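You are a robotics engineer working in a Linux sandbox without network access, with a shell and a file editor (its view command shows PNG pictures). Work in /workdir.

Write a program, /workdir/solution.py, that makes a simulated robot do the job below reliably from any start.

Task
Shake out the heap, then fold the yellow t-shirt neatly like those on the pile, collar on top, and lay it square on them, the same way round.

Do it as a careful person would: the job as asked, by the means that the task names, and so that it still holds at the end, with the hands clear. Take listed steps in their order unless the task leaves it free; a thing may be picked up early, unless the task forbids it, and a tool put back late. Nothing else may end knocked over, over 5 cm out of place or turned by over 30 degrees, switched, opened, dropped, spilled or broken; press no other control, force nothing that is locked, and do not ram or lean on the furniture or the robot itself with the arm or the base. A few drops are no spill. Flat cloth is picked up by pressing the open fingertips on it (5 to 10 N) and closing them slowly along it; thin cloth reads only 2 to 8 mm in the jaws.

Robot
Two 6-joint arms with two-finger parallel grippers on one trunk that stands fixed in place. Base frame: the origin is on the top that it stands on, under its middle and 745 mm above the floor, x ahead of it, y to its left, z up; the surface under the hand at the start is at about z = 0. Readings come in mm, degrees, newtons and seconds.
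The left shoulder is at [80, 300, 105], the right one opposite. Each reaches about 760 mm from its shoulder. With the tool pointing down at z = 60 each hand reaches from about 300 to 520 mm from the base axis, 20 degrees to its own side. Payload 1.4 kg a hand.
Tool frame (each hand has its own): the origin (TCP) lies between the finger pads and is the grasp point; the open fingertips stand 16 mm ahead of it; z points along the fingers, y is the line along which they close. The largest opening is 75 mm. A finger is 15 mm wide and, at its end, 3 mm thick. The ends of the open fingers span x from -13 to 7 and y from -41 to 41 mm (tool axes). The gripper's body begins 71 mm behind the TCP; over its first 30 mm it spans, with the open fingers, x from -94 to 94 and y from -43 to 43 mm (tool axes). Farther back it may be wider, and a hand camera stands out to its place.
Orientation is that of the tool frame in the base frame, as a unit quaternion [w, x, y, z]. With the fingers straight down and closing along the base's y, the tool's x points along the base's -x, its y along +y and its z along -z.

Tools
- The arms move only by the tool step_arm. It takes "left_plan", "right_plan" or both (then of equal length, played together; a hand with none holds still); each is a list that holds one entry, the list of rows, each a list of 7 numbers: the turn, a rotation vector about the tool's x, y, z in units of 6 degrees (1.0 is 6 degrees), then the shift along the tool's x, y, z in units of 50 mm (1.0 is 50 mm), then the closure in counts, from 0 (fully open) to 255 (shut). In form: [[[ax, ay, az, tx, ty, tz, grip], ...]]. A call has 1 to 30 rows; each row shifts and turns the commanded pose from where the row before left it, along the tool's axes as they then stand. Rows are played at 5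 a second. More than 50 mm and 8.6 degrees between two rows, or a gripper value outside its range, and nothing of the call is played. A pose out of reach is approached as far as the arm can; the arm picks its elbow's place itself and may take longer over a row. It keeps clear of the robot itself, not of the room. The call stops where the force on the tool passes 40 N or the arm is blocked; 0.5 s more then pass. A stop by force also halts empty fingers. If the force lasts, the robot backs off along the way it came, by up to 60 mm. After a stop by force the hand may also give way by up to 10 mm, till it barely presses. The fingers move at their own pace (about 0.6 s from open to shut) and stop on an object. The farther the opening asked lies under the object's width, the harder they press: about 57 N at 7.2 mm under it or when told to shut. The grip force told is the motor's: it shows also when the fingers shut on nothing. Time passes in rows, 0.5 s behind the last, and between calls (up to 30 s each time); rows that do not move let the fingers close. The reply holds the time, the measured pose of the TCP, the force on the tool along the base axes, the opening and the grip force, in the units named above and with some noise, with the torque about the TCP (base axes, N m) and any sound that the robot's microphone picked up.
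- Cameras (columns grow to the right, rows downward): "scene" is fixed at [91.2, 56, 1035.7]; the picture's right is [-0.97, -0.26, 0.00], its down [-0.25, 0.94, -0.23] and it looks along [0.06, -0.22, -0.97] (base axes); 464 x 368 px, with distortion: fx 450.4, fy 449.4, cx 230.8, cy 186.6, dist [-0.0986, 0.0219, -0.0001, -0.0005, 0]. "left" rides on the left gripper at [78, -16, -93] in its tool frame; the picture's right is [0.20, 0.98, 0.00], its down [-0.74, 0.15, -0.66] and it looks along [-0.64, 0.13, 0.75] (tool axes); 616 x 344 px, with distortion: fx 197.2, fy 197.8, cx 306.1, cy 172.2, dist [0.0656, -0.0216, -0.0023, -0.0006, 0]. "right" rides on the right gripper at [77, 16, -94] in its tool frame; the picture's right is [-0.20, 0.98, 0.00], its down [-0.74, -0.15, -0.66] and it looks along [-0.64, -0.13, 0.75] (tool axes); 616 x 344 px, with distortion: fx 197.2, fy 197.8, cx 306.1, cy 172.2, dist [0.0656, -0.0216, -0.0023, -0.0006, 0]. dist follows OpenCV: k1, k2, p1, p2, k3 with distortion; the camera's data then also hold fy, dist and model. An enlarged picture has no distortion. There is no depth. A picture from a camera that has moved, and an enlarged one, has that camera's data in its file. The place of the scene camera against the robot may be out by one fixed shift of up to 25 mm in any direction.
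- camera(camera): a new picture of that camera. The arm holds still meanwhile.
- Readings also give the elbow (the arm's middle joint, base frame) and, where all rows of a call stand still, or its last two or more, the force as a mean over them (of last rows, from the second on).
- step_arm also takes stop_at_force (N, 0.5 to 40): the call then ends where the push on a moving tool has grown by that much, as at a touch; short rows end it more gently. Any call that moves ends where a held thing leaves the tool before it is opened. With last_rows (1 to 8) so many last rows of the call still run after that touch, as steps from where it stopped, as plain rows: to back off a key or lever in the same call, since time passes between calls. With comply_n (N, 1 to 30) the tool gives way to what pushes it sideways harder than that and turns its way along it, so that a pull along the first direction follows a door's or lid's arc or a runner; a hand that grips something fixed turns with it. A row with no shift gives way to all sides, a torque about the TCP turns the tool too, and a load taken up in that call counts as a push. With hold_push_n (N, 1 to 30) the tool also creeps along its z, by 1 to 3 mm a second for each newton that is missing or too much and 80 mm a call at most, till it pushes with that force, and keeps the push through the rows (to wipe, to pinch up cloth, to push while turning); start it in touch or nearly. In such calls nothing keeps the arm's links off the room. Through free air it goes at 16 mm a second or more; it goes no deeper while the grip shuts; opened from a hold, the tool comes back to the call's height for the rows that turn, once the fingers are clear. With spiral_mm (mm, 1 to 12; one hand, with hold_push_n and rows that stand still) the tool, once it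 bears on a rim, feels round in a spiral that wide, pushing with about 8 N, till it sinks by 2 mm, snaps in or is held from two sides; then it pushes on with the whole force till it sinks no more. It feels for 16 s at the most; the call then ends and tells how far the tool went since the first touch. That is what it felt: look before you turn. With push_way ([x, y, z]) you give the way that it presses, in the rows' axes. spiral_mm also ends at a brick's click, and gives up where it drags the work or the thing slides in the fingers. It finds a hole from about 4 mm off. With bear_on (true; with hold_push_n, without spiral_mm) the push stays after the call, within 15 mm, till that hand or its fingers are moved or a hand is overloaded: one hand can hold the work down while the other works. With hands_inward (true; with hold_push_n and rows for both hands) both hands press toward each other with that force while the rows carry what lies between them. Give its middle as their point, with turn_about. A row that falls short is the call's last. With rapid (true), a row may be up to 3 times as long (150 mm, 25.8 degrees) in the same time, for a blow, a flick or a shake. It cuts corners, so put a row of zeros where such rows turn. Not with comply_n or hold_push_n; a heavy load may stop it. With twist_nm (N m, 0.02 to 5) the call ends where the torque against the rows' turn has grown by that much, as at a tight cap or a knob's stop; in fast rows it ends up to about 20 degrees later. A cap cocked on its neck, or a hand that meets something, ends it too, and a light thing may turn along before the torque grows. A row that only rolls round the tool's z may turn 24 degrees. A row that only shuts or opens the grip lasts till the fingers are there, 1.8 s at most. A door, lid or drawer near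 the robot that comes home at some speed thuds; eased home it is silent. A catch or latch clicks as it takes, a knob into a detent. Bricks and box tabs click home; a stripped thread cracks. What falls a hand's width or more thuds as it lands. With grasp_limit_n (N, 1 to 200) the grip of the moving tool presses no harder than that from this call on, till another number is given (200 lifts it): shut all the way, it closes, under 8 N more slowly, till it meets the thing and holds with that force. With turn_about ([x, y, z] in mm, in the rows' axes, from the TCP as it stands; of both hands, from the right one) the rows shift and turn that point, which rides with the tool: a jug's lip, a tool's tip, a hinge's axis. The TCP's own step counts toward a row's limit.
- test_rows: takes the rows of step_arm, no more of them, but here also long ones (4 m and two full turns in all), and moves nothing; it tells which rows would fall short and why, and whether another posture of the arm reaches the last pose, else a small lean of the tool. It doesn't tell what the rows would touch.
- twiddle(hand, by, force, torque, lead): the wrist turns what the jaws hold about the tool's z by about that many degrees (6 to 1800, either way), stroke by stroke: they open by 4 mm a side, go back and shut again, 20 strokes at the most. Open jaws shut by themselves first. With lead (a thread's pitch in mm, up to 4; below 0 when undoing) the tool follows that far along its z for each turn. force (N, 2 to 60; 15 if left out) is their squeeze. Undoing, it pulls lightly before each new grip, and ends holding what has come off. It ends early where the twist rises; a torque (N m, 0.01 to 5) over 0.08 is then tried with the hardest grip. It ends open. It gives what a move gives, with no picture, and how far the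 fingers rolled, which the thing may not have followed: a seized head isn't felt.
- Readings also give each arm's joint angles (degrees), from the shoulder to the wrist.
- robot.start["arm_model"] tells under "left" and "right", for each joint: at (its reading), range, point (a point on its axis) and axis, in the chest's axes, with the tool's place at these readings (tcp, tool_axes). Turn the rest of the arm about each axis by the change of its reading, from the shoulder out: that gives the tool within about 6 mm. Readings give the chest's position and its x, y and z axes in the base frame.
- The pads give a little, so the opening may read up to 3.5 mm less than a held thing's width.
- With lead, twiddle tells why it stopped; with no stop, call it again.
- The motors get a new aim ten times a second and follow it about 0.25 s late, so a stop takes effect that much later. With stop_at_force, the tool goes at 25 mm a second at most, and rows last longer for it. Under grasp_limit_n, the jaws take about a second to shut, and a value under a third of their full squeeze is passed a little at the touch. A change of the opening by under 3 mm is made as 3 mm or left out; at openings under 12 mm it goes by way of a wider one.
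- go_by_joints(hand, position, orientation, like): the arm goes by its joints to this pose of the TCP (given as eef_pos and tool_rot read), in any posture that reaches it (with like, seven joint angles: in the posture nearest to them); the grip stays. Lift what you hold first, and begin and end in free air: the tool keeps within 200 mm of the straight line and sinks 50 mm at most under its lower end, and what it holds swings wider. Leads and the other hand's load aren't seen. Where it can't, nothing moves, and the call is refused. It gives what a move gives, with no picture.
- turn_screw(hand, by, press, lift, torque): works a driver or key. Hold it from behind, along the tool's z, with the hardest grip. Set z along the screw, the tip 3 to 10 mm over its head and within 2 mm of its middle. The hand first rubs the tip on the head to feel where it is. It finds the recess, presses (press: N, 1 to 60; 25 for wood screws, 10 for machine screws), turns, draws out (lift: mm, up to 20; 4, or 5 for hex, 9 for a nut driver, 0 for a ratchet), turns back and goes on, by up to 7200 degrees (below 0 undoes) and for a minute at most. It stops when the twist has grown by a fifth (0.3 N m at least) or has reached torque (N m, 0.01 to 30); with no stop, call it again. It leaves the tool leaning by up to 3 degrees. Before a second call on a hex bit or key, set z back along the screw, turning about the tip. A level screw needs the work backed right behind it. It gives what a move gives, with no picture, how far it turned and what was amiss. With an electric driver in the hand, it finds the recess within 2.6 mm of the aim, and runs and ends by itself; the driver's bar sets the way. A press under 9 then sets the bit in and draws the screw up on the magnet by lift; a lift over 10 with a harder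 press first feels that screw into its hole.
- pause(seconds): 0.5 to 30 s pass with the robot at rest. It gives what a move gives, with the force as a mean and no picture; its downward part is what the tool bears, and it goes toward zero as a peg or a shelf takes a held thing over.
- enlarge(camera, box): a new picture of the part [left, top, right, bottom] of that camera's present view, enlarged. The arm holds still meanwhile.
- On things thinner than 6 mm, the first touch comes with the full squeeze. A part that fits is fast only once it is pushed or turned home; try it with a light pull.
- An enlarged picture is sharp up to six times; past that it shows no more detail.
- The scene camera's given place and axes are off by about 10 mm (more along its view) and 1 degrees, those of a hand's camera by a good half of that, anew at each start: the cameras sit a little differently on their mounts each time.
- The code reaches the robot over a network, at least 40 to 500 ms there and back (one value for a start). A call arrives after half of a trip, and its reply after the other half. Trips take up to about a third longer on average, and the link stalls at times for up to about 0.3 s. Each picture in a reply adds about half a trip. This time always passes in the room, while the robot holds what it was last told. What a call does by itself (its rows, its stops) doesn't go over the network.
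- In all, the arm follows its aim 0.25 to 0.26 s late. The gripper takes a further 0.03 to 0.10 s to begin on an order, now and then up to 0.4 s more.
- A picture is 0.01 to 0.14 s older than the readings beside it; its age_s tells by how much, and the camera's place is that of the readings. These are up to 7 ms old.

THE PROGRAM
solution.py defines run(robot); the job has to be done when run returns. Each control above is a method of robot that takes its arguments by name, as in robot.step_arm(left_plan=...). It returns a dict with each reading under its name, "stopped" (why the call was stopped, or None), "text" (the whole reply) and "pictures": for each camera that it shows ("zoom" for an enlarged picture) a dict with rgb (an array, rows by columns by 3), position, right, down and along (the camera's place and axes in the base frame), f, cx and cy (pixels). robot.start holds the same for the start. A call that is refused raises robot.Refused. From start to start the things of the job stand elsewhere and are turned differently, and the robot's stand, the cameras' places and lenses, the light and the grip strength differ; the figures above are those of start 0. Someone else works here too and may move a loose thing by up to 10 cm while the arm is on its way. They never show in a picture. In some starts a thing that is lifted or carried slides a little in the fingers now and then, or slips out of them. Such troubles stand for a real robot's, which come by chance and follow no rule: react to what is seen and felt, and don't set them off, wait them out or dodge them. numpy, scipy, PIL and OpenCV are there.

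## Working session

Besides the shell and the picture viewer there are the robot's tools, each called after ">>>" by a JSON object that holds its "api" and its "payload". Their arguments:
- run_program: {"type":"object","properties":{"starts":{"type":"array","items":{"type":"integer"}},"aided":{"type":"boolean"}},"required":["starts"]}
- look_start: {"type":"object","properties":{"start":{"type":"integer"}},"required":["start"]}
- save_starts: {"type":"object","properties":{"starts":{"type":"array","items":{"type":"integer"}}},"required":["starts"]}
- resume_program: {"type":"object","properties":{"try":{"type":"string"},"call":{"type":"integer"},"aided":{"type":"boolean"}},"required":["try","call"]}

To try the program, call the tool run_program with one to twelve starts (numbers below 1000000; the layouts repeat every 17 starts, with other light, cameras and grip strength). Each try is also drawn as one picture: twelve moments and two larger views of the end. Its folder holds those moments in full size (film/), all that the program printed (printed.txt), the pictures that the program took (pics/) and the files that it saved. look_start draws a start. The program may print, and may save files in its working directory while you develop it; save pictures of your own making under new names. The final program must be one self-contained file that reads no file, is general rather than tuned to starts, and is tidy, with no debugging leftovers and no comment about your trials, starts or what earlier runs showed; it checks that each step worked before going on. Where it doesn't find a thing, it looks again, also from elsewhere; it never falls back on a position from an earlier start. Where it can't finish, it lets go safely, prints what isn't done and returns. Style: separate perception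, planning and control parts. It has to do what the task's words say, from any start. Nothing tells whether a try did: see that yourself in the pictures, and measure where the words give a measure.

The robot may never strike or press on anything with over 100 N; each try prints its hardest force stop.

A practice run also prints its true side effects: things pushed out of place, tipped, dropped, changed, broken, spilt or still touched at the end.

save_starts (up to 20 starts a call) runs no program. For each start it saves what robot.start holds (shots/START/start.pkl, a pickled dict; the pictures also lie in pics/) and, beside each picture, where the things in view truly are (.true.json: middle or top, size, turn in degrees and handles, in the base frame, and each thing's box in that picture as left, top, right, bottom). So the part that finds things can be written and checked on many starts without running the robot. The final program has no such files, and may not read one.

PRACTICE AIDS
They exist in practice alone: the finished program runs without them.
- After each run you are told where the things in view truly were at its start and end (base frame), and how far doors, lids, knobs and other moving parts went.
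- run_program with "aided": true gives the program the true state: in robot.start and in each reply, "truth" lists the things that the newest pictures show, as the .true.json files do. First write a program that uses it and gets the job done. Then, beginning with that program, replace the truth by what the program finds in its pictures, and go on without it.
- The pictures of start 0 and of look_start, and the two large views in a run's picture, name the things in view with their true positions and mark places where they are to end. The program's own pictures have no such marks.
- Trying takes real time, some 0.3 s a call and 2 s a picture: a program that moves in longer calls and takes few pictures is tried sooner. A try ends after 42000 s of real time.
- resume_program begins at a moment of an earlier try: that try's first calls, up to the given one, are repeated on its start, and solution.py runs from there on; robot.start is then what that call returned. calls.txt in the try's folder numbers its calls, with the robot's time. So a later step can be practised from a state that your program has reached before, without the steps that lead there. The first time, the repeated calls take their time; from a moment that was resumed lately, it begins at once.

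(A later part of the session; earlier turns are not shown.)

```bash
cd /workdir; cat src/f_station.py src/e_arms.py src/dev.py
```

```text
from d_calib import *
from e_arms import *
from i_plans import *
# =============================================================================
# Control: looking and calibrating
# =============================================================================

GLANCES = ((380, 320, 90, 40), (360, 310, 105, 45), (380, 280, 45, 20))
SPOTS = ((385, 250, None), (370, 250, -90), (460, 240, 0), (470, 180, None), (430, 110, 80), (480, -40, -40),
         (320, -130, 30), (270, 30, -20), (380, 20, -90))


class Station:
    """The robot's senses and its basic moves."""

    def __init__(self, robot):
        self.robot = robot
        self.arms = Arms(robot)
        self.cell = self.arms.cell
        self.calibration = Calibration(View(robot.start["pictures"]["scene"]))

    def travel(self, targets, height=130.0, opening=None):
        """Brings empty hands to new poses over the top of what lies on the table."""
        for more in (0.0, 60.0):
            legs = self.cell.route(self.arms.now, targets, height + more)
            if legs is None:
                break
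            with contextlib.suppress(Bumped):
                for paths in legs:
                    self.arms.play(paths, opening)
                return
        raise NoWay(f"no clear path for the {' and '.join(targets)} hand")

    def rise(self, hands, height=60.0):
        """Moves the hands straight up, or down if the height is below 0, as far as there is room."""
        for share in (1.0, 0.6, 0.3):
            with contextlib.suppress(NoWay):
                return self.arms.move({hand: [self.arms.now[hand] + share * height * UP] for hand in hands}, pace=20.0)

    def park(self, hands=tuple(SIDE)):
        away = {hand: park_pose(hand) for hand in hands if abs(self.arms.now[hand] - park_pose(hand)).max() > 25}
        if away:
            self.travel(away)

    def stand_clear(self, hand):
        """Takes both hands away from the pile while it stands before this one."""
        self.travel({hand: pose([300, 480 * SIDE[hand]], 170, 40 * SIDE[hand], 20), OTHER[hand]: park_pose(OTHER[hand])}, 170)

    def withdraw(self):
        self.travel({hand: park_pose(hand) + 100 * (side == self.cell.open_side) * UP for hand, side in SIDE.items()}, 170,
                    dict.fromkeys(SIDE, OPEN))

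    def other_arm(self, hand):
        return self.cell.obstacle(OTHER[hand], self.arms.now[OTHER[hand]])

    def picture(self, camera):
        return self.robot.camera(camera=camera)["pictures"][camera]

    def scene(self):
        return self.calibration.scene_view(self.picture("scene"))

    def zoom(self, scene, middle, scale):
        half = scene.size / scale / 2
        middle = np.clip(middle, half, scene.size - half)
        box = [int(round(v)) for v in (*(middle - half), *(middle + half))]
        return self.calibration.scene_view(self.robot.enlarge(camera="scene", box=box)["pictures"]["zoom"])

    def hand_view(self, hand):
        return self.calibration.hand_view(self.picture(hand), hand, self.arms.read(hand), self.arms.gap(hand))

    def view_from_above(self, hand, point, radius=PILE_RADIUS):
        for target in viewing_poses(self.cell, hand, point, radius, self.other_arm(hand)):
            with contextlib.suppress(NoWay):
                self.travel({hand: target}, 190, {hand: 0.0})
                return self.hand_view(hand)
        raise NoWay("the hand's camera cannot get over what it should see")

    def scene_map(self, colour, z, scale=3.2):
        """The level z, from the scene picture and enlarged tiles of the shirt of that colour."""
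        scene = self.scene()
        pixels = scene.pixels(at_height(Cloth([TableMap([scene], z)], colour).outline, z))
        low, high = np.maximum(pixels.min(0) - 6, 0), np.minimum(pixels.max(0) + 6, scene.size)
        counts = np.ceil((high - low) / (scene.size / scale - 3)).astype(int)
        tiles = [self.zoom(scene, low + (high - low) * (np.array(tile) + 0.5) / counts, scale) for tile in np.ndindex(*counts)]
        return TableMap([scene, *tiles], z)

    def look(self, z=4.0):
        """The yellow shirt on the table; a hand's camera shows what the scene camera's view cuts off."""
        self.park()
        maps = [self.scene_map(yellow, z)]
        cloth = Cloth(maps)
        for _ in range(2):
            cut = cloth.outline[largest_patch(~lookup(cloth.seen, cloth.outline))]
            if len(cut) < 25:
                break
            point = cut.mean(0) + 30 * unit(cut.mean(0) - cloth.centre)
            hand = "left" if point[1] + 100 * self.cell.open_side > 0 else "right"
            with contextlib.suppress(NoWay):
                maps.append(TableMap([self.view_from_above(hand, point, 70.0)], z))
                cloth = Cloth(maps)
                self.park()
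        return cloth

    def look_at_pile(self, hand, place, colour, z):
        """The top shirt of the pile near a place; that hand's camera shows what the scene camera cannot."""
        maps, rim = [], place + PILE_RADIUS * direction(np.arange(0, 360, 30)).T
        if abs(place[1]) < 380:
            with contextlib.suppress(Setback):
                self.stand_clear(hand)
                maps.append(self.scene_map(colour, z))
        if not maps or not lookup(maps[0].seen, rim).all():
            maps.append(TableMap([self.view_from_above(hand, place)], z))
        return Cloth(maps, colour)

    def spot_pile(self):
        """Glances to both sides with the hand cameras; gives the hand on the pile's side and about where the pile is."""
        for x, y, spin, way in GLANCES:
            self.travel({hand: np.array([x, y * side, 150, spin * side, *(60 * direction(way * side))])
                         for hand, side in SIDE.items()})
            found = {hand: patch_in(View(self.picture(hand)), pink, PILE_TOP + 20) for hand in SIDE}
            self.robot.note('spotted', found)  # DEV
            hand = max(found, key=lambda hand: found[hand][0])
            if found[hand][0] > 3000:
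                way = found[hand][1] - foot(hand)
                return hand, foot(hand) + np.clip(np.linalg.norm(way), 300, 400) * unit(way)
        raise Setback("the pile is nowhere to be seen")

    def touch_table(self, hand):
        """Lowers the shut fingers until they meet the table."""
        above = self.arms.now[hand] - (tips_of(self.arms.now[hand])[2] - 34) * UP
        if self.arms.now[hand][2] > above[2] + 10:
            self.arms.move({hand: [above]}, pace=20.0, firm=[0])
        self.arms.play({hand: above - np.linspace(0, tips_of(above)[2] + 16, 12)[:, None] * UP}, stop_at_force=6)
        tcp, axes = self.arms.read(hand)
        if self.arms.reading["stopped"] and tcp[2] + FINGERTIP * axes[2, 2] < 30:
            self.calibration.add_touch(hand, (tcp, axes))

    def sight_fingertips(self, hand, scene):
        tool, tip = self.arms.read(hand), tips_of(self.arms.now[hand])
        if scene.shows(tip, 4):
            zoom = self.zoom(scene, scene.pixels(tip), 4.5)
            pixel = find_fingertips(zoom, *tool)
            if pixel is not None:
                self.calibration.add_sighting(hand, tool, zoom.rays(pixel)[0])

    def calibrate(self, pile):
        """Shows the fingertips to the scene camera and touches the table with them, clear of shirt and pile."""
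        self.park()
        scene = self.scene()
        cloth = Cloth([TableMap([scene])])
        for hand, side in SIDE.items():
            for x, y, way in SPOTS:
                spot = np.array([x, y * side])
                bare = lookup(cloth.inside, spot) < -85
                tip = np.array([*spot, (36.0 if way is None else 70.0) if bare else 150.0])
                if way is None:
                    target = on_tips(pose(spot, tip[2], bearing(spot - foot(hand)), 6.0)) if bare else None
                else:
                    target = showing_pose(self.cell, hand, tip, way * side, scene.position, self.other_arm(hand))
                if target is None:
                    continue
                balls = self.cell.obstacle(hand, target)[0]
                over = np.maximum(lookup(cloth.inside, balls) + 30, PILE_RADIUS - np.linalg.norm(balls[:, :2] - pile, axis=1))
                if bare and ((balls[:, 2] - BALL_RADII < 100) & (over + BALL_RADII > 0))[:-1].any():
                    bare, target = False, target + (150.0 - tip[2]) * UP
                with contextlib.suppress(Setback):
                    self.travel({hand: target}, opening={hand: 0.0})
                    if way is not None:
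                        self.sight_fingertips(hand, scene)
                    if bare:
                        self.touch_table(hand)
            self.park([hand])
        self.calibration.fit()
        self.arms.set_offsets(self.calibration.offsets)

    def survey(self, cloth, frame, count):
        """Betters the calibration by looking at the shirt's flat edge with the hands' cameras."""
        points, outward = flat_edge(cloth, frame)
        if len(points) < 25:
            return
        shots = {hand: [] for hand in SIDE}
        for hand in SIDE:
            for target in survey_poses(self.cell, hand, self.arms.now, points, outward, count):
                with contextlib.suppress(NoWay):
                    self.travel({hand: target}, 90, {hand: OPEN})
                    shots[hand].append((self.arms.read(hand), self.picture(hand)))
            self.park([hand])
        self.calibration.add_survey(shots, points, outward)
        self.arms.set_offsets(self.calibration.offsets)
        self.robot.keep('state', self.cell.offsets, self.calibration.values)  # DEV
        self.robot.note('survey', [len(e) for e in self.calibration.evidence.values()], self.calibration.values * Calibration.SPREAD)  # DEV
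from c_reach import *
# =============================================================================
# Control: the arms
# =============================================================================


class Arms:
    """Keeps the commanded poses of both hands and plays planned paths."""

    def __init__(self, robot):
        self.robot = robot
        self.cell = Cell()
        self.reading = robot.start
        self.aim = {hand: self.read(hand) for hand in SIDE}
        self.now = {hand: self.true_pose(hand, self.aim[hand], 0.0) for hand in SIDE}
        self.opening = {hand: OPEN for hand in SIDE}
        self.way_back = {}

    def read(self, hand):
        """The TCP and the tool's axes as the motors tell them."""
        return (np.array(self.reading[hand + "_eef_pos"]),
                Rotation.from_quat(self.reading[hand + "_tool_rot"], scalar_first=True).as_matrix())

    def true_pose(self, hand, tool, near_spin):
        return pose_from_axes(*offset_tool(hand, *tool, self.cell.offsets[hand]), near_spin)

    def measured(self, hand):
        return self.true_pose(hand, self.read(hand), self.now[hand][3])

    def set_offsets(self, offsets):
        self.cell.offsets = offsets
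        self.now = {hand: self.true_pose(hand, self.aim[hand], self.now[hand][3]) for hand in SIDE}

    def gap(self, hand):
        return self.reading[hand + "_finger_gap"]

    def holds(self, hand):
        return self.opening[hand] == 0 and self.gap(hand) >= EMPTY_GAP

    def force(self, hand):
        return np.array(self.reading[hand + "_contact_force"])

    def move(self, keys, pace=70.0, firm=(), opening=None, turn_pace=20.0, **options):
        """Moves the hands through their key poses, `pace` mm a row."""
        paths = self.cell.rows(self.now, keys, firm, pace, turn_pace)
        if paths is None:
            raise NoWay(f"no clear path for the {' and '.join(keys)} hand")
        self.play(paths, opening, **options)

    def play(self, paths, opening=None, **options):
        """Plays paths that begin at the present poses; `opening` gives a hand one opening, or one a row."""
        count = len(next(iter(paths.values()))) - 1
        gaps = {hand: np.broadcast_to((opening or {}).get(hand, self.opening[hand]), count) for hand in paths}
        done, restarts, holding = 0, 0, list(filter(self.holds, paths))
        while done < count:
            part = {hand: np.vstack([self.now[hand], path[done + 1:done + 25]]) for hand, path in paths.items()}
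            played, trouble = self.send(part, {hand: gaps[hand][done:done + 24] for hand in paths}, options)
            done += played
            self.way_back = {hand: np.vstack([self.now[hand], path[max(done - 1, 0)::-1]]) for hand, path in paths.items()}
            if any(self.opening[hand] == 0 and not self.holds(hand) for hand in holding):
                raise Slipped("the shirt slipped from the fingers")
            if trouble and "left the tool" in trouble and restarts < 5:
                restarts += 1
            elif trouble and "stop_at_force" in options:
                return
            elif trouble and "out of reach" in trouble and restarts < 5:
                restarts, done = restarts + 1, done + 1
            elif trouble:
                if "blocked" in trouble:
                    self.send({hand: path[:3] for hand, path in self.way_back.items()},
                              {hand: np.full(2, self.opening[hand]) for hand in paths}, {})
                raise (Bumped if "force" in trouble or "blocked" in trouble else Setback)(trouble)

    def send(self, paths, gaps, options):
        """One call of step_arm: gives the number of rows that were played in full, and what cut it short."""
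        cuts = np.ceil(spacing(paths, 140.0, 18.0) * 0.8 + 1e-6)
        for path in paths.values():
            turns = Rotation.from_matrix(tool_axes(path))
            cuts = np.maximum.reduce([cuts, np.ceil(np.degrees((turns[:-1].inv() * turns[1:]).magnitude()) / 23.5),
                                      np.ceil(np.linalg.norm(np.diff(path[:, :3], axis=0), axis=1) / 140.0)])
        cuts = cuts[np.cumsum(cuts) <= 30]
        ticks = np.interp(np.arange(cuts.sum() + 1), np.r_[0, np.cumsum(cuts)], np.arange(len(cuts) + 1))
        rows, aims = {}, {}
        for hand, path in paths.items():
            path = resample(path, ticks)
            points, axes = offset_tool(hand, path[:, :3], tool_axes(path), -self.cell.offsets[hand])
            points[0], axes[0] = self.aim[hand]
            aims[hand], turns = (points[-1], axes[-1]), Rotation.from_matrix(axes)
            rows[hand] = np.c_[(turns[:-1].inv() * turns[1:]).as_rotvec(degrees=True) / 6.0,
                               turns[:-1].inv().apply(np.diff(points, axis=0)) / 50.0,
                               np.round(255 * (1 - np.clip(gaps[hand][ticks[:-1].astype(int)] / OPEN, 0, 1)))]
        every = np.vstack(list(rows.values()))
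        if np.linalg.norm(every[:, :3], axis=1).max() > 1.42 or np.linalg.norm(every[:, 3:6], axis=1).max() > 0.99:
            options = dict(options, rapid=True)
        self.reading = self.robot.step_arm(**{hand + "_plan": [part.tolist()] for hand, part in rows.items()}, **options)
        short = [line for line in self.reading["text"].splitlines() if "out of reach" in line]
        trouble = self.reading["stopped"] or (short[0] if short else None)
        played = len(cuts)
        if trouble:
            row = re.search(r"row (\d+)", trouble)
            played = int(ticks[min(int(row.group(1)), len(ticks) - 1) - 1]) if row else played - 1
        for hand, path in paths.items():
            self.aim[hand] = self.read(hand) if trouble else aims[hand]
            self.now[hand] = self.measured(hand) if trouble else path[played].copy()
            self.opening[hand] = float(gaps[hand][min(played, len(cuts) - 1)])
        return played, trouble

    def grip(self, opening, **options):
        self.play({hand: np.tile(self.now[hand], (2, 1)) for hand in opening}, opening, **options)

    def settle(self, hand):
        """Sets the robot's aim to the pose kept here, from which it has crept while pushing."""
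        tcp, axes = self.aim[hand]
        try:
            self.reading = self.robot.go_by_joints(
                hand=hand, position=tcp.tolist(), orientation=Rotation.from_matrix(axes).as_quat(scalar_first=True).tolist(),
                like=self.reading[hand + "_joint angles"])
        except self.robot.Refused as refusal:
            self.robot.note('refused', refusal)  # DEV
            self.aim[hand] = (self.read(hand)[0], axes)
            self.now[hand] = self.true_pose(hand, self.aim[hand], self.now[hand][3])
import os,time,json,pickle,sys,traceback
import numpy as np
np.set_printoptions(precision=1,suppress=True,linewidth=220)
def start_no():
    import re
    return int(re.search(r'start(\d+)',os.getcwd()).group(1))
class Log:
    """wraps robot: logs every call to log.txt"""
    def __init__(s,robot):
        s._r=robot; s.start=robot.start; s.Refused=robot.Refused; s.t0=time.time(); s.n=0; s.f=open('log.txt','w'); s.truth=robot.start.get('truth'); s.recs=open('recs.pkl','wb')
    def note(s,*a):
        print('#',*a,file=s.f,flush=True)
    def keep(s,*a):
        with open('keep.pkl','ab') as f: pickle.dump((s.n,)+a,f)
    def show(s,name,rgb,marks=(),lines=()):
        import cv2
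        name=name or s.name
        im=np.ascontiguousarray(rgb[120:,420:1380][::-1,::-1,::-1]); cv2.imwrite(f'map_{s.n:03d}_{name}.png',im)
        with open('maps.pkl','ab') as f: pickle.dump((f'map_{s.n:03d}_{name}.png',marks,lines,s.truth),f)
    probing=False; name='x'; stage='0'
    def trace(s): s.note(traceback.format_exc())
    def job(s,J):
        import b_sight
        s.scene_probe=lambda name: s.show('p'+s.stage,b_sight.TableMap([J.station.scene()]).rgb); dry(J)
    def things(s): return things(s)
    def close_ups(s,J,name='above'):
        import cv2,j_job as j
        c=J.pile.place(j.FOLDED_MIDDLE); h=J.pile_hand
        try:
            v=J.station.view_from_above(h,c,125.); s.keep('view',name,v)
            cv2.imwrite(f'probe_6_{name}.jpg',v.rgb[...,::-1]); name=='above' and J.station.stand_clear(h)
        except j.Setback: pass
    def probe(s,name,hands,scene=False):
        if not s.probing or s.stage=='1': return
        import cv2
        for h in hands:
            im=s.camera(camera=h)['pictures'][h]['rgb']; cv2.imwrite(f'probe_{s.stage}_{name}_{h}.jpg',im[...,::-1])
        if scene: s.scene_probe(name)
    def __getattr__(s,name):
        fn=getattr(s._r,name)
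        def call(**kw):
            r=fn(**kw); s.n+=1
            o=f"{s.n} {name} real={time.time()-s.t0:.0f} t={r.get('time_s')} "+' '.join(f'{k}={len(v[0]) if k.endswith("plan") else v}' for k,v in kw.items())
            for h in ('left','right'):
                if h+'_plan' in kw and h+'_eef_pos' in r:
                    o+=f" | {h[0]} {np.round(r[h+'_eef_pos'],1).tolist()} F={np.round(r[h+'_contact_force']).astype(int).tolist()} gap={r[h+'_finger_gap']}"
            if r.get('stopped'): o+=' STOP '+r['stopped'][:90]
            ex=[l for l in r['text'].split('\n') if not l.startswith(('left_','right_','left joints','right joints','hardest','stops so','chest','time_s','taken','stopped')) and 'times' not in l]
            if ex: o+=' TEXT '+'; '.join(ex)
            if r.get('truth') and r.get('pictures'):
                s.truth=r['truth']
                for t in r['truth']:
                    if 'yellow' in t['name']: o+=f" TRUE own={np.array(t['own_corners']).astype(int).tolist()} neck={np.array(t['neck']).astype(int).tolist()} open={t['lies_open']} top={t['top_z']}"
            print(o,file=s.f,flush=True)
            pickle.dump((s.n,name,kw,{k:v for k,v in r.items() if k!='pictures'}),s.recs); s.recs.flush()
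            return r
        return call
    def shirt(s):
        return [t for t in s.truth if 'yellow' in t['name']][0]
def guarded(fn):
    def run(robot):
        r=Log(robot)
        try: fn(r)
        except Exception: r.note(traceback.format_exc())
        print(' '*2500)
    return run
def stream(f):
    f=open(f,'rb'); o=[]
    while True:
        try:o.append(pickle.load(f))
        except EOFError: return o
def dry(J):
    """in a dry run, the looks give a made-up shirt near the expected place"""
    if 'tmp' not in os.getcwd(): return
    sys.path.insert(0,'/workdir/tmp'); import lm,j_job as j
    rng=np.random.default_rng(start_no()); g=lm.side_of(start_no())
    t=[t for t in J.station.robot.start['truth'] if 'pink' in t['name']] or [dict(centre=[55,583],yaw=-104)]; home=j.Frame(np.array(t[0]['centre'][:2]),t[0]['yaw']+90,j.FOLDED_MIDDLE)
    flips=[0]
    def jog(F,k=1): return j.Frame(F.place([200,0])+rng.normal(0,8*k,2),F.heading+rng.normal(0,2.5*k),[200,0])
    def locate(points,guess,*a):
        name=J.station.robot.name; J.shape=points; flips[0]+=name=='flank'
        J.station.park(); J.frame=jog(guess,.2 if a else 1); J.cloth=lm.synth(j.pattern() if name=='flank' else j.pattern(end=295) if points is j.SKIRT else points if np.ptp(points[:,0])<350 else j.pattern([k for k in (1,-1) if (points[:,1]*k).max()<120]),J.frame,name=='hem' and (g>0)^(flips[0]%2==1)); J.station.robot.note('located',name); J.fit=.95; return .95
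    def see_top(place):
        abs(place[1])<380 and J.station.stand_clear(J.pile_hand); (abs(place[1])>380 or start_no()%2) and J.station.view_from_above(J.pile_hand,place); return lm.synth(j.FOLDED,jog(J.pile,.3) if J.pile else home,True)
    J.station.robot.scene_probe=lambda n:0; j.match=lambda c,p,guess,*a:(jog(guess,.4),.9); j.find_skirt=lambda c,f:f
    J.locate=locate; J.see_top=see_top; j.Cloth.has_left=lambda *a:False; j.Calibration.add_survey=lambda *a:0
    import f_station; j.patch_in=f_station.patch_in=lambda v,*a:(2e4*(v.position[1]*g>0),home.place(j.FOLDED_MIDDLE))
def things(robot):
    return [(t['name'][7:10],*t['centre'][:2],t.get('yaw',t.get('top_z'))) for t in robot.truth or []]
```

```bash
cd /workdir; cat src/c_reach.py; cat tmp/dry.sh tmp/build.py tmp/ed.py
```

```text
from g_shirt import *
# =============================================================================
# Planning: the arms' reach and paths
# =============================================================================
# A pose is (x, y, z, spin, lean_x, lean_y): the tool points down, is spun about the
# vertical, and is then leant so that the fingers point towards (lean_x, lean_y).

UPPER_ARM, FOREARM, FOREARM_OFFSET, WRIST_LINK = 264.0, 245.0, 60.0, 74.0
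TOOL_LENGTH, TOOL_OFFSET, FINGERTIP, OPEN, EMPTY_GAP = 166.3, 44.0, 16.0, 75.0, 0.4
SHOULDER_HEIGHT, SHOULDER_OFFSET = 105.0, 20.0
JOINT_LIMITS = np.array([[-140.0, -60.0, 0.0, -85.5, -78.0, -115.0], [140.0, 115.0, 170.0, 85.5, 78.0, 115.0]])
UP = np.array([0.0, 0.0, 1.0, 0.0, 0.0, 0.0])
LEAN_STEP = 6.0
LEANS = np.stack(np.meshgrid(*[np.arange(-120.0, 121.0, LEAN_STEP)] * 2, indexing="ij"), -1)


def foot(hand):
    return np.array([60.0, 300.0 * SIDE[hand]])


def pose(xy, z, spin, tilt=0.0):
    """A pose whose fingers close along a level line, tilted about that line."""
    return np.array([xy[0], xy[1], z, spin, *(tilt * direction(spin))])


def tool_axes(poses):
    poses = np.asarray(poses, float)
    flat = poses.reshape(-1, 6)
    spin = np.radians(flat[:, 3])
    down = np.zeros((len(flat), 3, 3))
    down[:, 0, 0], down[:, 1, 0] = -np.cos(spin), -np.sin(spin)
    down[:, 0, 1], down[:, 1, 1] = -np.sin(spin), np.cos(spin)
    down[:, 2, 2] = -1.0
    lean = Rotation.from_rotvec(np.c_[flat[:, 5], -flat[:, 4], np.zeros(len(flat))], degrees=True)
    return (lean.as_matrix() @ down).reshape(poses.shape[:-1] + (3, 3))


def on_tips(poses):
    """The poses moved back so that the fingertips, not the TCP, are at their points."""
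    poses = np.array(poses, float)
    axes = tool_axes(poses)
    poses[..., :3] -= FINGERTIP * axes[..., 2]
    poses[..., 2] += 5.5 * abs(axes[..., 2, 0])
    return poses


def tips_of(poses):
    return poses[..., :3] + FINGERTIP * tool_axes(poses)[..., 2]


def stroked(poses, shift, cant):
    """The poses with their fingertips shifted along the line of closing, and canted farther that way."""
    line, poses = direction(poses[..., 3] + 90).T, poses.copy()
    poses[..., :2] += (shift - FINGERTIP * np.radians(cant)) * line
    poses[..., 4:] += cant * line
    return poses


def obliquity(skew):
    """How much longer a stroke has to be that is turned by that angle."""
    return 1 / np.maximum(abs(np.cos(np.radians(skew))), 0.75)


def pose_from_axes(position, axes, near_spin):
    lean = unit(axes[:2, 2]) * np.degrees(np.arccos(np.clip(-axes[2, 2], -1, 1)))
    down = Rotation.from_rotvec([-lean[1], lean[0], 0.0], degrees=True).as_matrix() @ axes
    return np.array([*position, near_spin + wrap(bearing(-down[:2, 0]) - near_spin), *lean])


def dot(a, b):
    return np.einsum("...i,...i", a, b)


def arm_plane(swing):
    """The level directions along and across the arm, and a function for the directions in its plane."""
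    out = np.stack([np.cos(swing), np.sin(swing), np.zeros_like(swing)], -1)
    across = np.stack([-out[..., 1], out[..., 0], out[..., 2]], -1)
    return out, across, lambda angle: np.sin(angle)[..., None] * out + np.cos(angle)[..., None] * UP[:3]


def joint_angles(hand, tcp, axes):
    """Inverse kinematics: the six joint angles in radians, and the room left to full stretch and to the arm's axis."""
    x, y, z = axes[..., 0], axes[..., 1], axes[..., 2]
    rel = tcp - TOOL_OFFSET * x - TOOL_LENGTH * z - [*foot(hand), SHOULDER_HEIGHT]
    swing = np.arctan2(rel[..., 1], rel[..., 0])
    out, across, ray = arm_plane(swing)
    pitch = np.arctan2(-z[..., 2], dot(z, out))
    radius = np.hypot(rel[..., 0], rel[..., 1])
    r, h = radius - SHOULDER_OFFSET - WRIST_LINK * np.cos(pitch), rel[..., 2] + WRIST_LINK * np.sin(pitch)
    span, fore = np.hypot(r, h), np.hypot(FOREARM, FOREARM_OFFSET)
    bend = np.arccos(np.clip((span**2 - UPPER_ARM**2 - fore**2) / (2 * UPPER_ARM * fore), -1, 1))
    shoulder = np.arctan2(r, h) - np.arctan2(fore * np.sin(bend), UPPER_ARM + fore * np.cos(bend))
    elbow = bend + np.arctan2(FOREARM_OFFSET, FOREARM)
    back = ray(pitch)
    angles = [swing, shoulder, elbow, pitch - shoulder - elbow + np.pi / 2, np.arcsin(np.clip(dot(z, across), -1, 1)),
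              np.arctan2(dot(y, back), -dot(x, back))]
    return np.stack(angles, -1), np.minimum((UPPER_ARM + fore - 5 - span) / 2, (radius - 70) / 4)


def linkage(hand, angles):
    """Forward kinematics: the TCP, the tool's axes, and the centres of balls that cover the arm."""
    swing, shoulder, elbow, nod, yaw, roll = np.moveaxis(angles, -1, 0)
    out, across, ray = arm_plane(swing)
    base = np.array([*foot(hand), SHOULDER_HEIGHT])
    joint = base + SHOULDER_OFFSET * out + UPPER_ARM * ray(shoulder)
    along, ahead, back = ray(shoulder + elbow), ray(shoulder + elbow + nod), ray(shoulder + elbow + nod - np.pi / 2)
    bar = joint + FOREARM_OFFSET * ray(shoulder + elbow - np.pi / 2)
    wrist = bar + FOREARM * along + WRIST_LINK * ahead
    yaw, roll = yaw[..., None], roll[..., None]
    z, aside = np.cos(yaw) * ahead + np.sin(yaw) * across, np.cos(yaw) * across - np.sin(yaw) * ahead
    x, y = np.sin(roll) * aside - np.cos(roll) * back, np.cos(roll) * aside + np.sin(roll) * back
    tcp = wrist + TOOL_OFFSET * x + TOOL_LENGTH * z
    balls = [joint, bar + 54 * along, bar + 140 * along, bar + FOREARM * along, wrist + 65 * back, wrist,
             tcp - TOOL_OFFSET * x - 100 * z, tcp + 78 * x - 16 * SIDE[hand] * y - 93 * z, tcp - 20 * x - 45 * z,
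             (base + joint) / 2]
    return tcp, np.stack([x, y, z], -1), np.stack(balls, -2)


def offset_tool(hand, tcp, axes, offsets):
    """Where the tool is when each joint is turned on by its offset."""
    angles = joint_angles(hand, tcp, axes)[0]
    moved, turned_axes, _ = linkage(hand, angles + offsets)
    return tcp + moved - linkage(hand, angles)[0], turned_axes


BALL_RADII = np.array([57.0, 50.0, 42.0, 48.0, 44.0, 40.0, 58.0, 30.0, 38.0, 48.0])
ARM_GAP = 22.0
HAND_BALLS, HAND_RADII, CAMERA_BALL = slice(6, 9), np.array([60.0, 30.0, 55.0]), 7


def resample(path, ticks):
    return np.stack([np.interp(ticks, np.arange(len(path)), column) for column in path.T], 1)


class Cell:
    """The space that the arms keep to: off the wall ahead, the mast, and the wall and shelf at the sides."""
    FRONT, BACK, FLANK = 630.0, -170.0, 425.0
    EAVES, HEADROOM = 188.0, np.array([400.0, 377.0, 370.0, 364.0, 356.0, 356.0, 340.0, 372.0, 360.0, 400.0])

    def __init__(self):
        self.open_side, self.pile = 0.0, None
        self.offsets = {hand: np.zeros(6) for hand in SIDE}

    def clearance(self, hand, balls):
        x, y, z = balls[..., 0], balls[..., 1], balls[..., 2]
        aside = np.where(y * self.open_side > 0, 0.0, abs(y)) + BALL_RADII
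        room = np.minimum.reduce([
            self.FRONT - x - BALL_RADII, x - BALL_RADII - self.BACK, self.FLANK - aside,
            np.maximum(self.EAVES - aside, self.HEADROOM - z), np.hypot(x, y) - BALL_RADII - 35.0, z - BALL_RADII + 8.0])
        if self.pile:
            beside = np.maximum(abs(self.pile.local(balls[..., :2]) - FOLDED_MIDDLE) - FOLDED_SIZE / 2, 0)
            room = np.minimum(room, np.hypot(np.linalg.norm(beside, axis=-1), np.maximum(z - PILE_TOP, 0)) - BALL_RADII + 4.0)
        grip = balls[..., HAND_BALLS, :]
        x, y, z = grip[..., 0], grip[..., 1], grip[..., 2]
        base = np.array([*foot(hand), 105.0])
        upper = balls[..., :1, :] - base
        share = np.clip(((grip - base) * upper).sum(-1) / (upper**2).sum(-1), 0, 1)
        beyond_plate = np.maximum(abs(np.stack([x, abs(y), z], -1) - [60.0, 300.0, 0.0]) - [36.0, 100.0, 20.0], 0)
        own = np.minimum.reduce([
            np.linalg.norm(grip - base - share[..., None] * upper, axis=-1) - 72.0,
            np.hypot(np.hypot(x - 60.0, abs(y) - 300.0), np.maximum(z - 105.0, 0)) - 76.0,
            np.linalg.norm(beyond_plate, axis=-1) - 38.0,
            np.hypot(np.maximum(np.hypot(x, y) - 55.0, 0), np.maximum(z - 30.0, 0)) - 35.0]) - HAND_RADII
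        return np.minimum(room.min(-1), own.min(-1))

    def strain(self, hand, poses, other=None):
        """0 where a pose is comfortable, 1 at the edge of what is allowed, and more beyond it."""
        angles, room = joint_angles(hand, poses[..., :3], tool_axes(poses))
        motors = np.degrees(angles - self.offsets[hand])
        room = np.minimum(room, np.minimum(motors - JOINT_LIMITS[0], JOINT_LIMITS[1] - motors).min(-1))
        balls = linkage(hand, angles)[2]
        gap = self.clearance(hand, balls)
        if other is not None:
            centres, radii = other
            square = ((balls**2).sum(-1)[..., None] + (centres**2).sum(-1)[..., None, :]
                      - 2 * balls @ np.swapaxes(centres, -1, -2))
            between = np.sqrt(np.maximum(square, 0)) - BALL_RADII[:, None] - radii
            gap = np.minimum(gap, between.min((-1, -2)) - ARM_GAP)
        return np.maximum(np.maximum(1 - room / 5.0, 1 - gap / 10.0), 0.0)

    @staticmethod
    def obstacle(hand, poses):
        return linkage(hand, joint_angles(hand, poses[..., :3], tool_axes(poses))[0])[2], BALL_RADII

    def choices(self, hand, tip, spin, slack=(0, 0), cants=(0.0,), lean=(0.0, 0.0), stroke=(0.0, 0.0)):
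        """Poses with the fingertips at a point that can also make a stroke along the line of closing.

        Gives pairs of poses, before and after that, and their costs, cheapest first. A cant raises one of the fingers.
        """
        heading = bearing(tip[:2] - foot(hand))
        spins, tilt, cant = np.reshape(np.meshgrid(spin + np.arange(min(slack), max(slack) + 1, 9), range(-52, 45, 8), cants), (3, -1))
        leans = tilt * direction(spins) + cant * direction(spins + 90)
        poses = on_tips(np.c_[np.tile(tip, (len(spins), 1)), spins, leans.T])
        pairs = np.stack([poses, stroked(poses, stroke[0] * obliquity(spins - spin)[:, None], stroke[1]) - 4 * UP], 1)
        strain = self.strain(hand, pairs).max(1)
        cost = (4 * strain**2 + 1.5 * np.minimum(self.strain(hand, pairs[:, 1] + 70 * UP), 1) + ((spins - spin) / 27)**2
                + ((poses[:, 4:] - lean)**2).sum(1) / 40**2 + ((spins - heading) / 110)**2)
        order = [k for k in np.argsort(cost) if strain[k] < 0.85 and abs(spins[k] - heading) < 160]
        return pairs[order], cost[order]

    def gaps(self, lefts, rights):
        """The gap between the arms for each pose of the left hand with each pose of the right one."""
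        others = self.obstacle("right", rights)[0].reshape(-1, 3)
        return np.array([(cdist(balls, others).reshape(len(balls), len(rights), -1) - BALL_RADII[:, None, None] - BALL_RADII)
                         .min((0, 2)) for balls in self.obstacle("left", lefts)[0]])

    def matches(self, choices, now):
        """Ways to pick one pose for each hand with the arms clear of each other, as (cost, poses), cheapest first."""
        both = {hand: choices.get(hand, (np.tile(now[hand], (1, 2, 1)), np.zeros(1))) for hand in SIDE}
        (lefts, left_cost), (rights, right_cost) = both.values()
        if not len(lefts) or not len(rights):
            return []
        gap = np.minimum(*(self.gaps(lefts[:, k], rights[:, k]) for k in (0, 1)))
        cost = np.where(gap > ARM_GAP + 3, left_cost[:, None] + right_cost + np.maximum(2.5 - gap / 20, 0), np.inf)
        best = zip(*np.unravel_index(np.argsort(cost, axis=None)[:40], cost.shape))
        return [(cost[i, j], {hand: both[hand][0][k, 0] for hand, k in zip(SIDE, (i, j)) if hand in choices})
                for i, j in best if np.isfinite(cost[i, j])]

    def lean_path(self, hand, path, firm, other):
        """Leans the tool along a path as little as is needed; `firm` marks poses to be kept as they are."""
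        if self.strain(hand, path, other).max() < 0.7:
            return path
        shape = LEANS.shape[:2]
        effort = (LEANS**2).sum(-1) / 900.0
        steps = [(i, j) for i in (-1, 0, 1) for j in (-1, 0, 1)]
        pinned = np.flatnonzero(firm)
        total, trace = np.zeros(shape), []
        for k, p in enumerate(path):
            trial = np.broadcast_to(p, shape + (6,)).copy()
            trial[..., 4:] += LEANS
            usable = abs(LEANS).max(-1) <= LEAN_STEP * abs(pinned - k).min()
            usable &= (np.linalg.norm(trial[..., 4:], axis=-1) < 112) & (trial[..., 4:] @ unit(p[:2] - foot(hand)) > -45)
            usable |= effort == 0
            strain = self.strain(hand, trial[usable], (other[0][k], other[1]))
            cost = np.full(shape, 1e9)
            cost[usable] = effort[usable] + 10 * strain**2 + 300 * np.maximum(strain - 0.8, 0)
            padded = np.pad(total, 1, constant_values=1e12)
            options = np.stack([padded[1 + i:1 + i + shape[0], 1 + j:1 + j + shape[1]] + 1.0 * (i * i + j * j)
                                for i, j in steps])
            trace.append(options.argmin(0))
            total = cost + options.min(0)
        node, leans = np.unravel_index(total.argmin(), shape), []
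        for came in trace[::-1]:
            leans.append(LEANS[node])
            node = tuple(np.add(node, steps[came[node]]))
        rough, smooth = path.copy(), path.copy()
        rough[:, 4:] += leans[::-1]
        smooth[:, 4:] += ndimage.gaussian_filter1d(np.array(leans[::-1]), 1.2, axis=0, mode="nearest")
        fine = (self.strain(hand, smooth, other) < np.maximum(self.strain(hand, rough, other), 0.8)) & ~firm
        return np.where(fine[:, None], smooth, rough)

    def worst_strain(self, now, paths):
        """The highest strain on the paths, not counting a strain that they start with and ease."""
        worst = 0.0
        for hand, path in paths.items():
            strain = self.strain(hand, path, self.obstacle(OTHER[hand], paths.get(OTHER[hand], now[OTHER[hand]])))
            eased = np.flatnonzero(strain <= 0.9)
            worst = max(worst, strain[eased[0] if len(eased) else -1:].max(), 2 * (strain.max() - max(strain[0], 0.5)))
        return worst

    def plan(self, now, keys, firm_keys=(), step=16.0):
        """Fine paths through each moving hand's key poses, where the keys lie on them, and their worst strain."""
        keys = {hand: np.vstack([now[hand], *way]) for hand, way in keys.items()}
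        counts = np.ceil(np.maximum(spacing(keys, step, step / 2), 1e-3))
        marks = np.r_[0, np.cumsum(counts)].astype(int)
        ticks = np.arange(marks[-1] + 1)
        firm = np.isin(ticks, [0, *marks[1:][list(firm_keys)]])
        paths = {hand: np.tile(now[hand], (len(ticks), 1)) for hand in SIDE}
        for hand, way in keys.items():
            paths[hand] = resample(way, np.interp(ticks, marks, np.arange(len(marks))))
        order = sorted(keys, key=lambda hand: SIDE[hand] * self.open_side)
        for hand in order:
            other = paths[OTHER[hand]]
            first_of_two = len(order) == 2 and hand == order[0]
            obstacle = (other[:, None, :3], np.array([55.0])) if first_of_two else self.obstacle(OTHER[hand], other)
            paths[hand] = self.lean_path(hand, paths[hand], firm, obstacle)
        if len(order) == 2 and self.worst_strain(now, paths) > 1.0:
            for hand in order:
                paths[hand] = self.lean_path(hand, paths[hand], firm, self.obstacle(OTHER[hand], paths[OTHER[hand]]))
        paths = {hand: paths[hand] for hand in keys}
        return paths, marks, self.worst_strain(now, paths)

    def caution(self, now, paths):
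        """For each step of the paths, 0 where the arms are far apart, rising to 1 where they pass closely."""
        left, right = (self.obstacle(hand, paths.get(hand, now[hand][None]))[0] for hand in SIDE)
        gap = (np.linalg.norm(left[:, :, None] - right[:, None], axis=-1) - BALL_RADII[:, None] - BALL_RADII).min((1, 2))
        return np.interp(np.minimum(gap[1:], gap[:-1]), [ARM_GAP + 10, ARM_GAP + 45], [1, 0])

    def rows(self, now, keys, firm_keys, pace, turn_pace):
        """Clear paths with one pose a row, or None. `pace` is in mm a row: one value, or one for each key."""
        for step in (16.0, 7.0):
            paths, marks, strain = self.plan(now, keys, firm_keys, step)
            if strain <= 1.0:
                break
        else:
            return None
        least = self.caution(now, paths) * spacing(paths, 32.0, 10.0)
        for slowing in (1.0, 0.6, 0.35):
            ticks = [0.0]
            for first, last, speed in zip(marks, marks[1:], np.broadcast_to(pace, len(marks) - 1)):
                part = {hand: path[first:last + 1] for hand, path in paths.items()}
                length = np.r_[0, np.cumsum(np.maximum(spacing(part, speed, turn_pace), least[first:last]) + 1e-9)] / slowing
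                ticks += list(first + np.interp(np.linspace(0, length[-1], max(int(length[-1] + 0.95), 1) + 1)[1:],
                                                length, np.arange(len(length))))
            coarse = {hand: resample(path, ticks) for hand, path in paths.items()}
            between = {hand: resample(path, np.arange(0, len(path) - 0.9, 0.25)) for hand, path in coarse.items()}
            if self.worst_strain(now, between) <= 1.1:
                return coarse
        return paths

    def hop(self, now, targets, height, detour):
        keys = {}
        for hand, target in targets.items():
            first, last = (p + max(height - p[2], 0.0) * UP for p in (now[hand], target))
            middle = (first + last) / 2
            middle[:2] += detour * ([420.0, 130.0 * SIDE[hand]] - middle[:2])
            keys[hand] = [first, middle, last, target]
        fresh = [k for k in range(4) if k == 3 or (detour or k != 1) and any(
            abs(way[k] - (way[3] if k else now[hand])).max() > 1 for hand, way in keys.items())]
        return self.rows(now, {hand: [way[k] for k in fresh] for hand, way in keys.items()}, [-1], 85.0, 20.0)

    def route(self, now, targets, height):
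        """Legs that bring empty hands to their targets, together or one after the other, or None."""
        for level, detour in ((height, 0.0), (0.7 * height, 0.0), (height, 1.0), (0.7 * height, 0.7), (0.0, 0.0), (0.0, 0.7)):
            paths = self.hop(now, targets, level, detour)
            if paths is not None:
                return [paths]
        for hand in targets if len(targets) == 2 else ():
            first = self.route(now, {hand: targets[hand]}, height)
            second = first and self.route({**now, hand: targets[hand]}, {OTHER[hand]: targets[OTHER[hand]]}, height)
            if second:
                return first + second
        return None


def spacing(paths, pace, turn_pace):
    """How many rows each step of these simultaneous paths takes."""
    steps = np.array([np.diff(path, axis=0) for path in paths.values()])
    return np.maximum(np.linalg.norm(steps[..., :3], axis=-1) / pace,
                      np.linalg.norm(steps[..., 3:], axis=-1) / turn_pace).max(0)
cd /workdir; a=("$@"); n=$(( (${#a[@]}+1)/2 )); (python tmp/fake.py ${a[@]:0:n} > tmp/o1.txt 2>&1 & python tmp/fake.py ${a[@]:n} > tmp/o2.txt 2>&1; wait); cat tmp/o1.txt tmp/o2.txt | cut -c1-330
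for s in "$@"; do grep -v "lies folded\|^ *$" tmp/f_start$s/out.txt | sed "s/^/$s /" | cut -c1-200; done
# build.py [out] -> one tidy file
import re,sys
order='a_head b_sight g_shirt c_reach d_calib i_plans e_arms f_station h_moves j_job'.split()
parts=[]
for m in order:
    L=[l for l in open(f'/workdir/src/{m}.py').read().split('\n') if not l.endswith('# DEV') and not re.match(r'from [a-z]_\w+ import \*',l)]
    parts.append('\n'.join(L).strip('\n'))
s='\n\n\n'.join(parts)+'\n'
assert 'V[' not in s and 'DEV' not in s and '.note(' not in s
compile(s,'solution','exec'); open(sys.argv[1] if len(sys.argv)>1 else '/workdir/tmp/built.py','w').write(s); print(s.count('\n'),'lines; longest',max(map(len,s.split('\n'))))
def sub(f,a,b):
    f='/workdir/src/'+f+'.py'; s=open(f).read(); assert s.count(a)==1,(f,a,s.count(a)); open(f,'w').write(s.replace(a,b))
def part(f,a,b,new):
    f='/workdir/src/'+f+'.py'; s=open(f).read(); i=s.index(a); j=s.index(b,i) if b else len(s); open(f,'w').write(s[:i]+new+s[j:])
```

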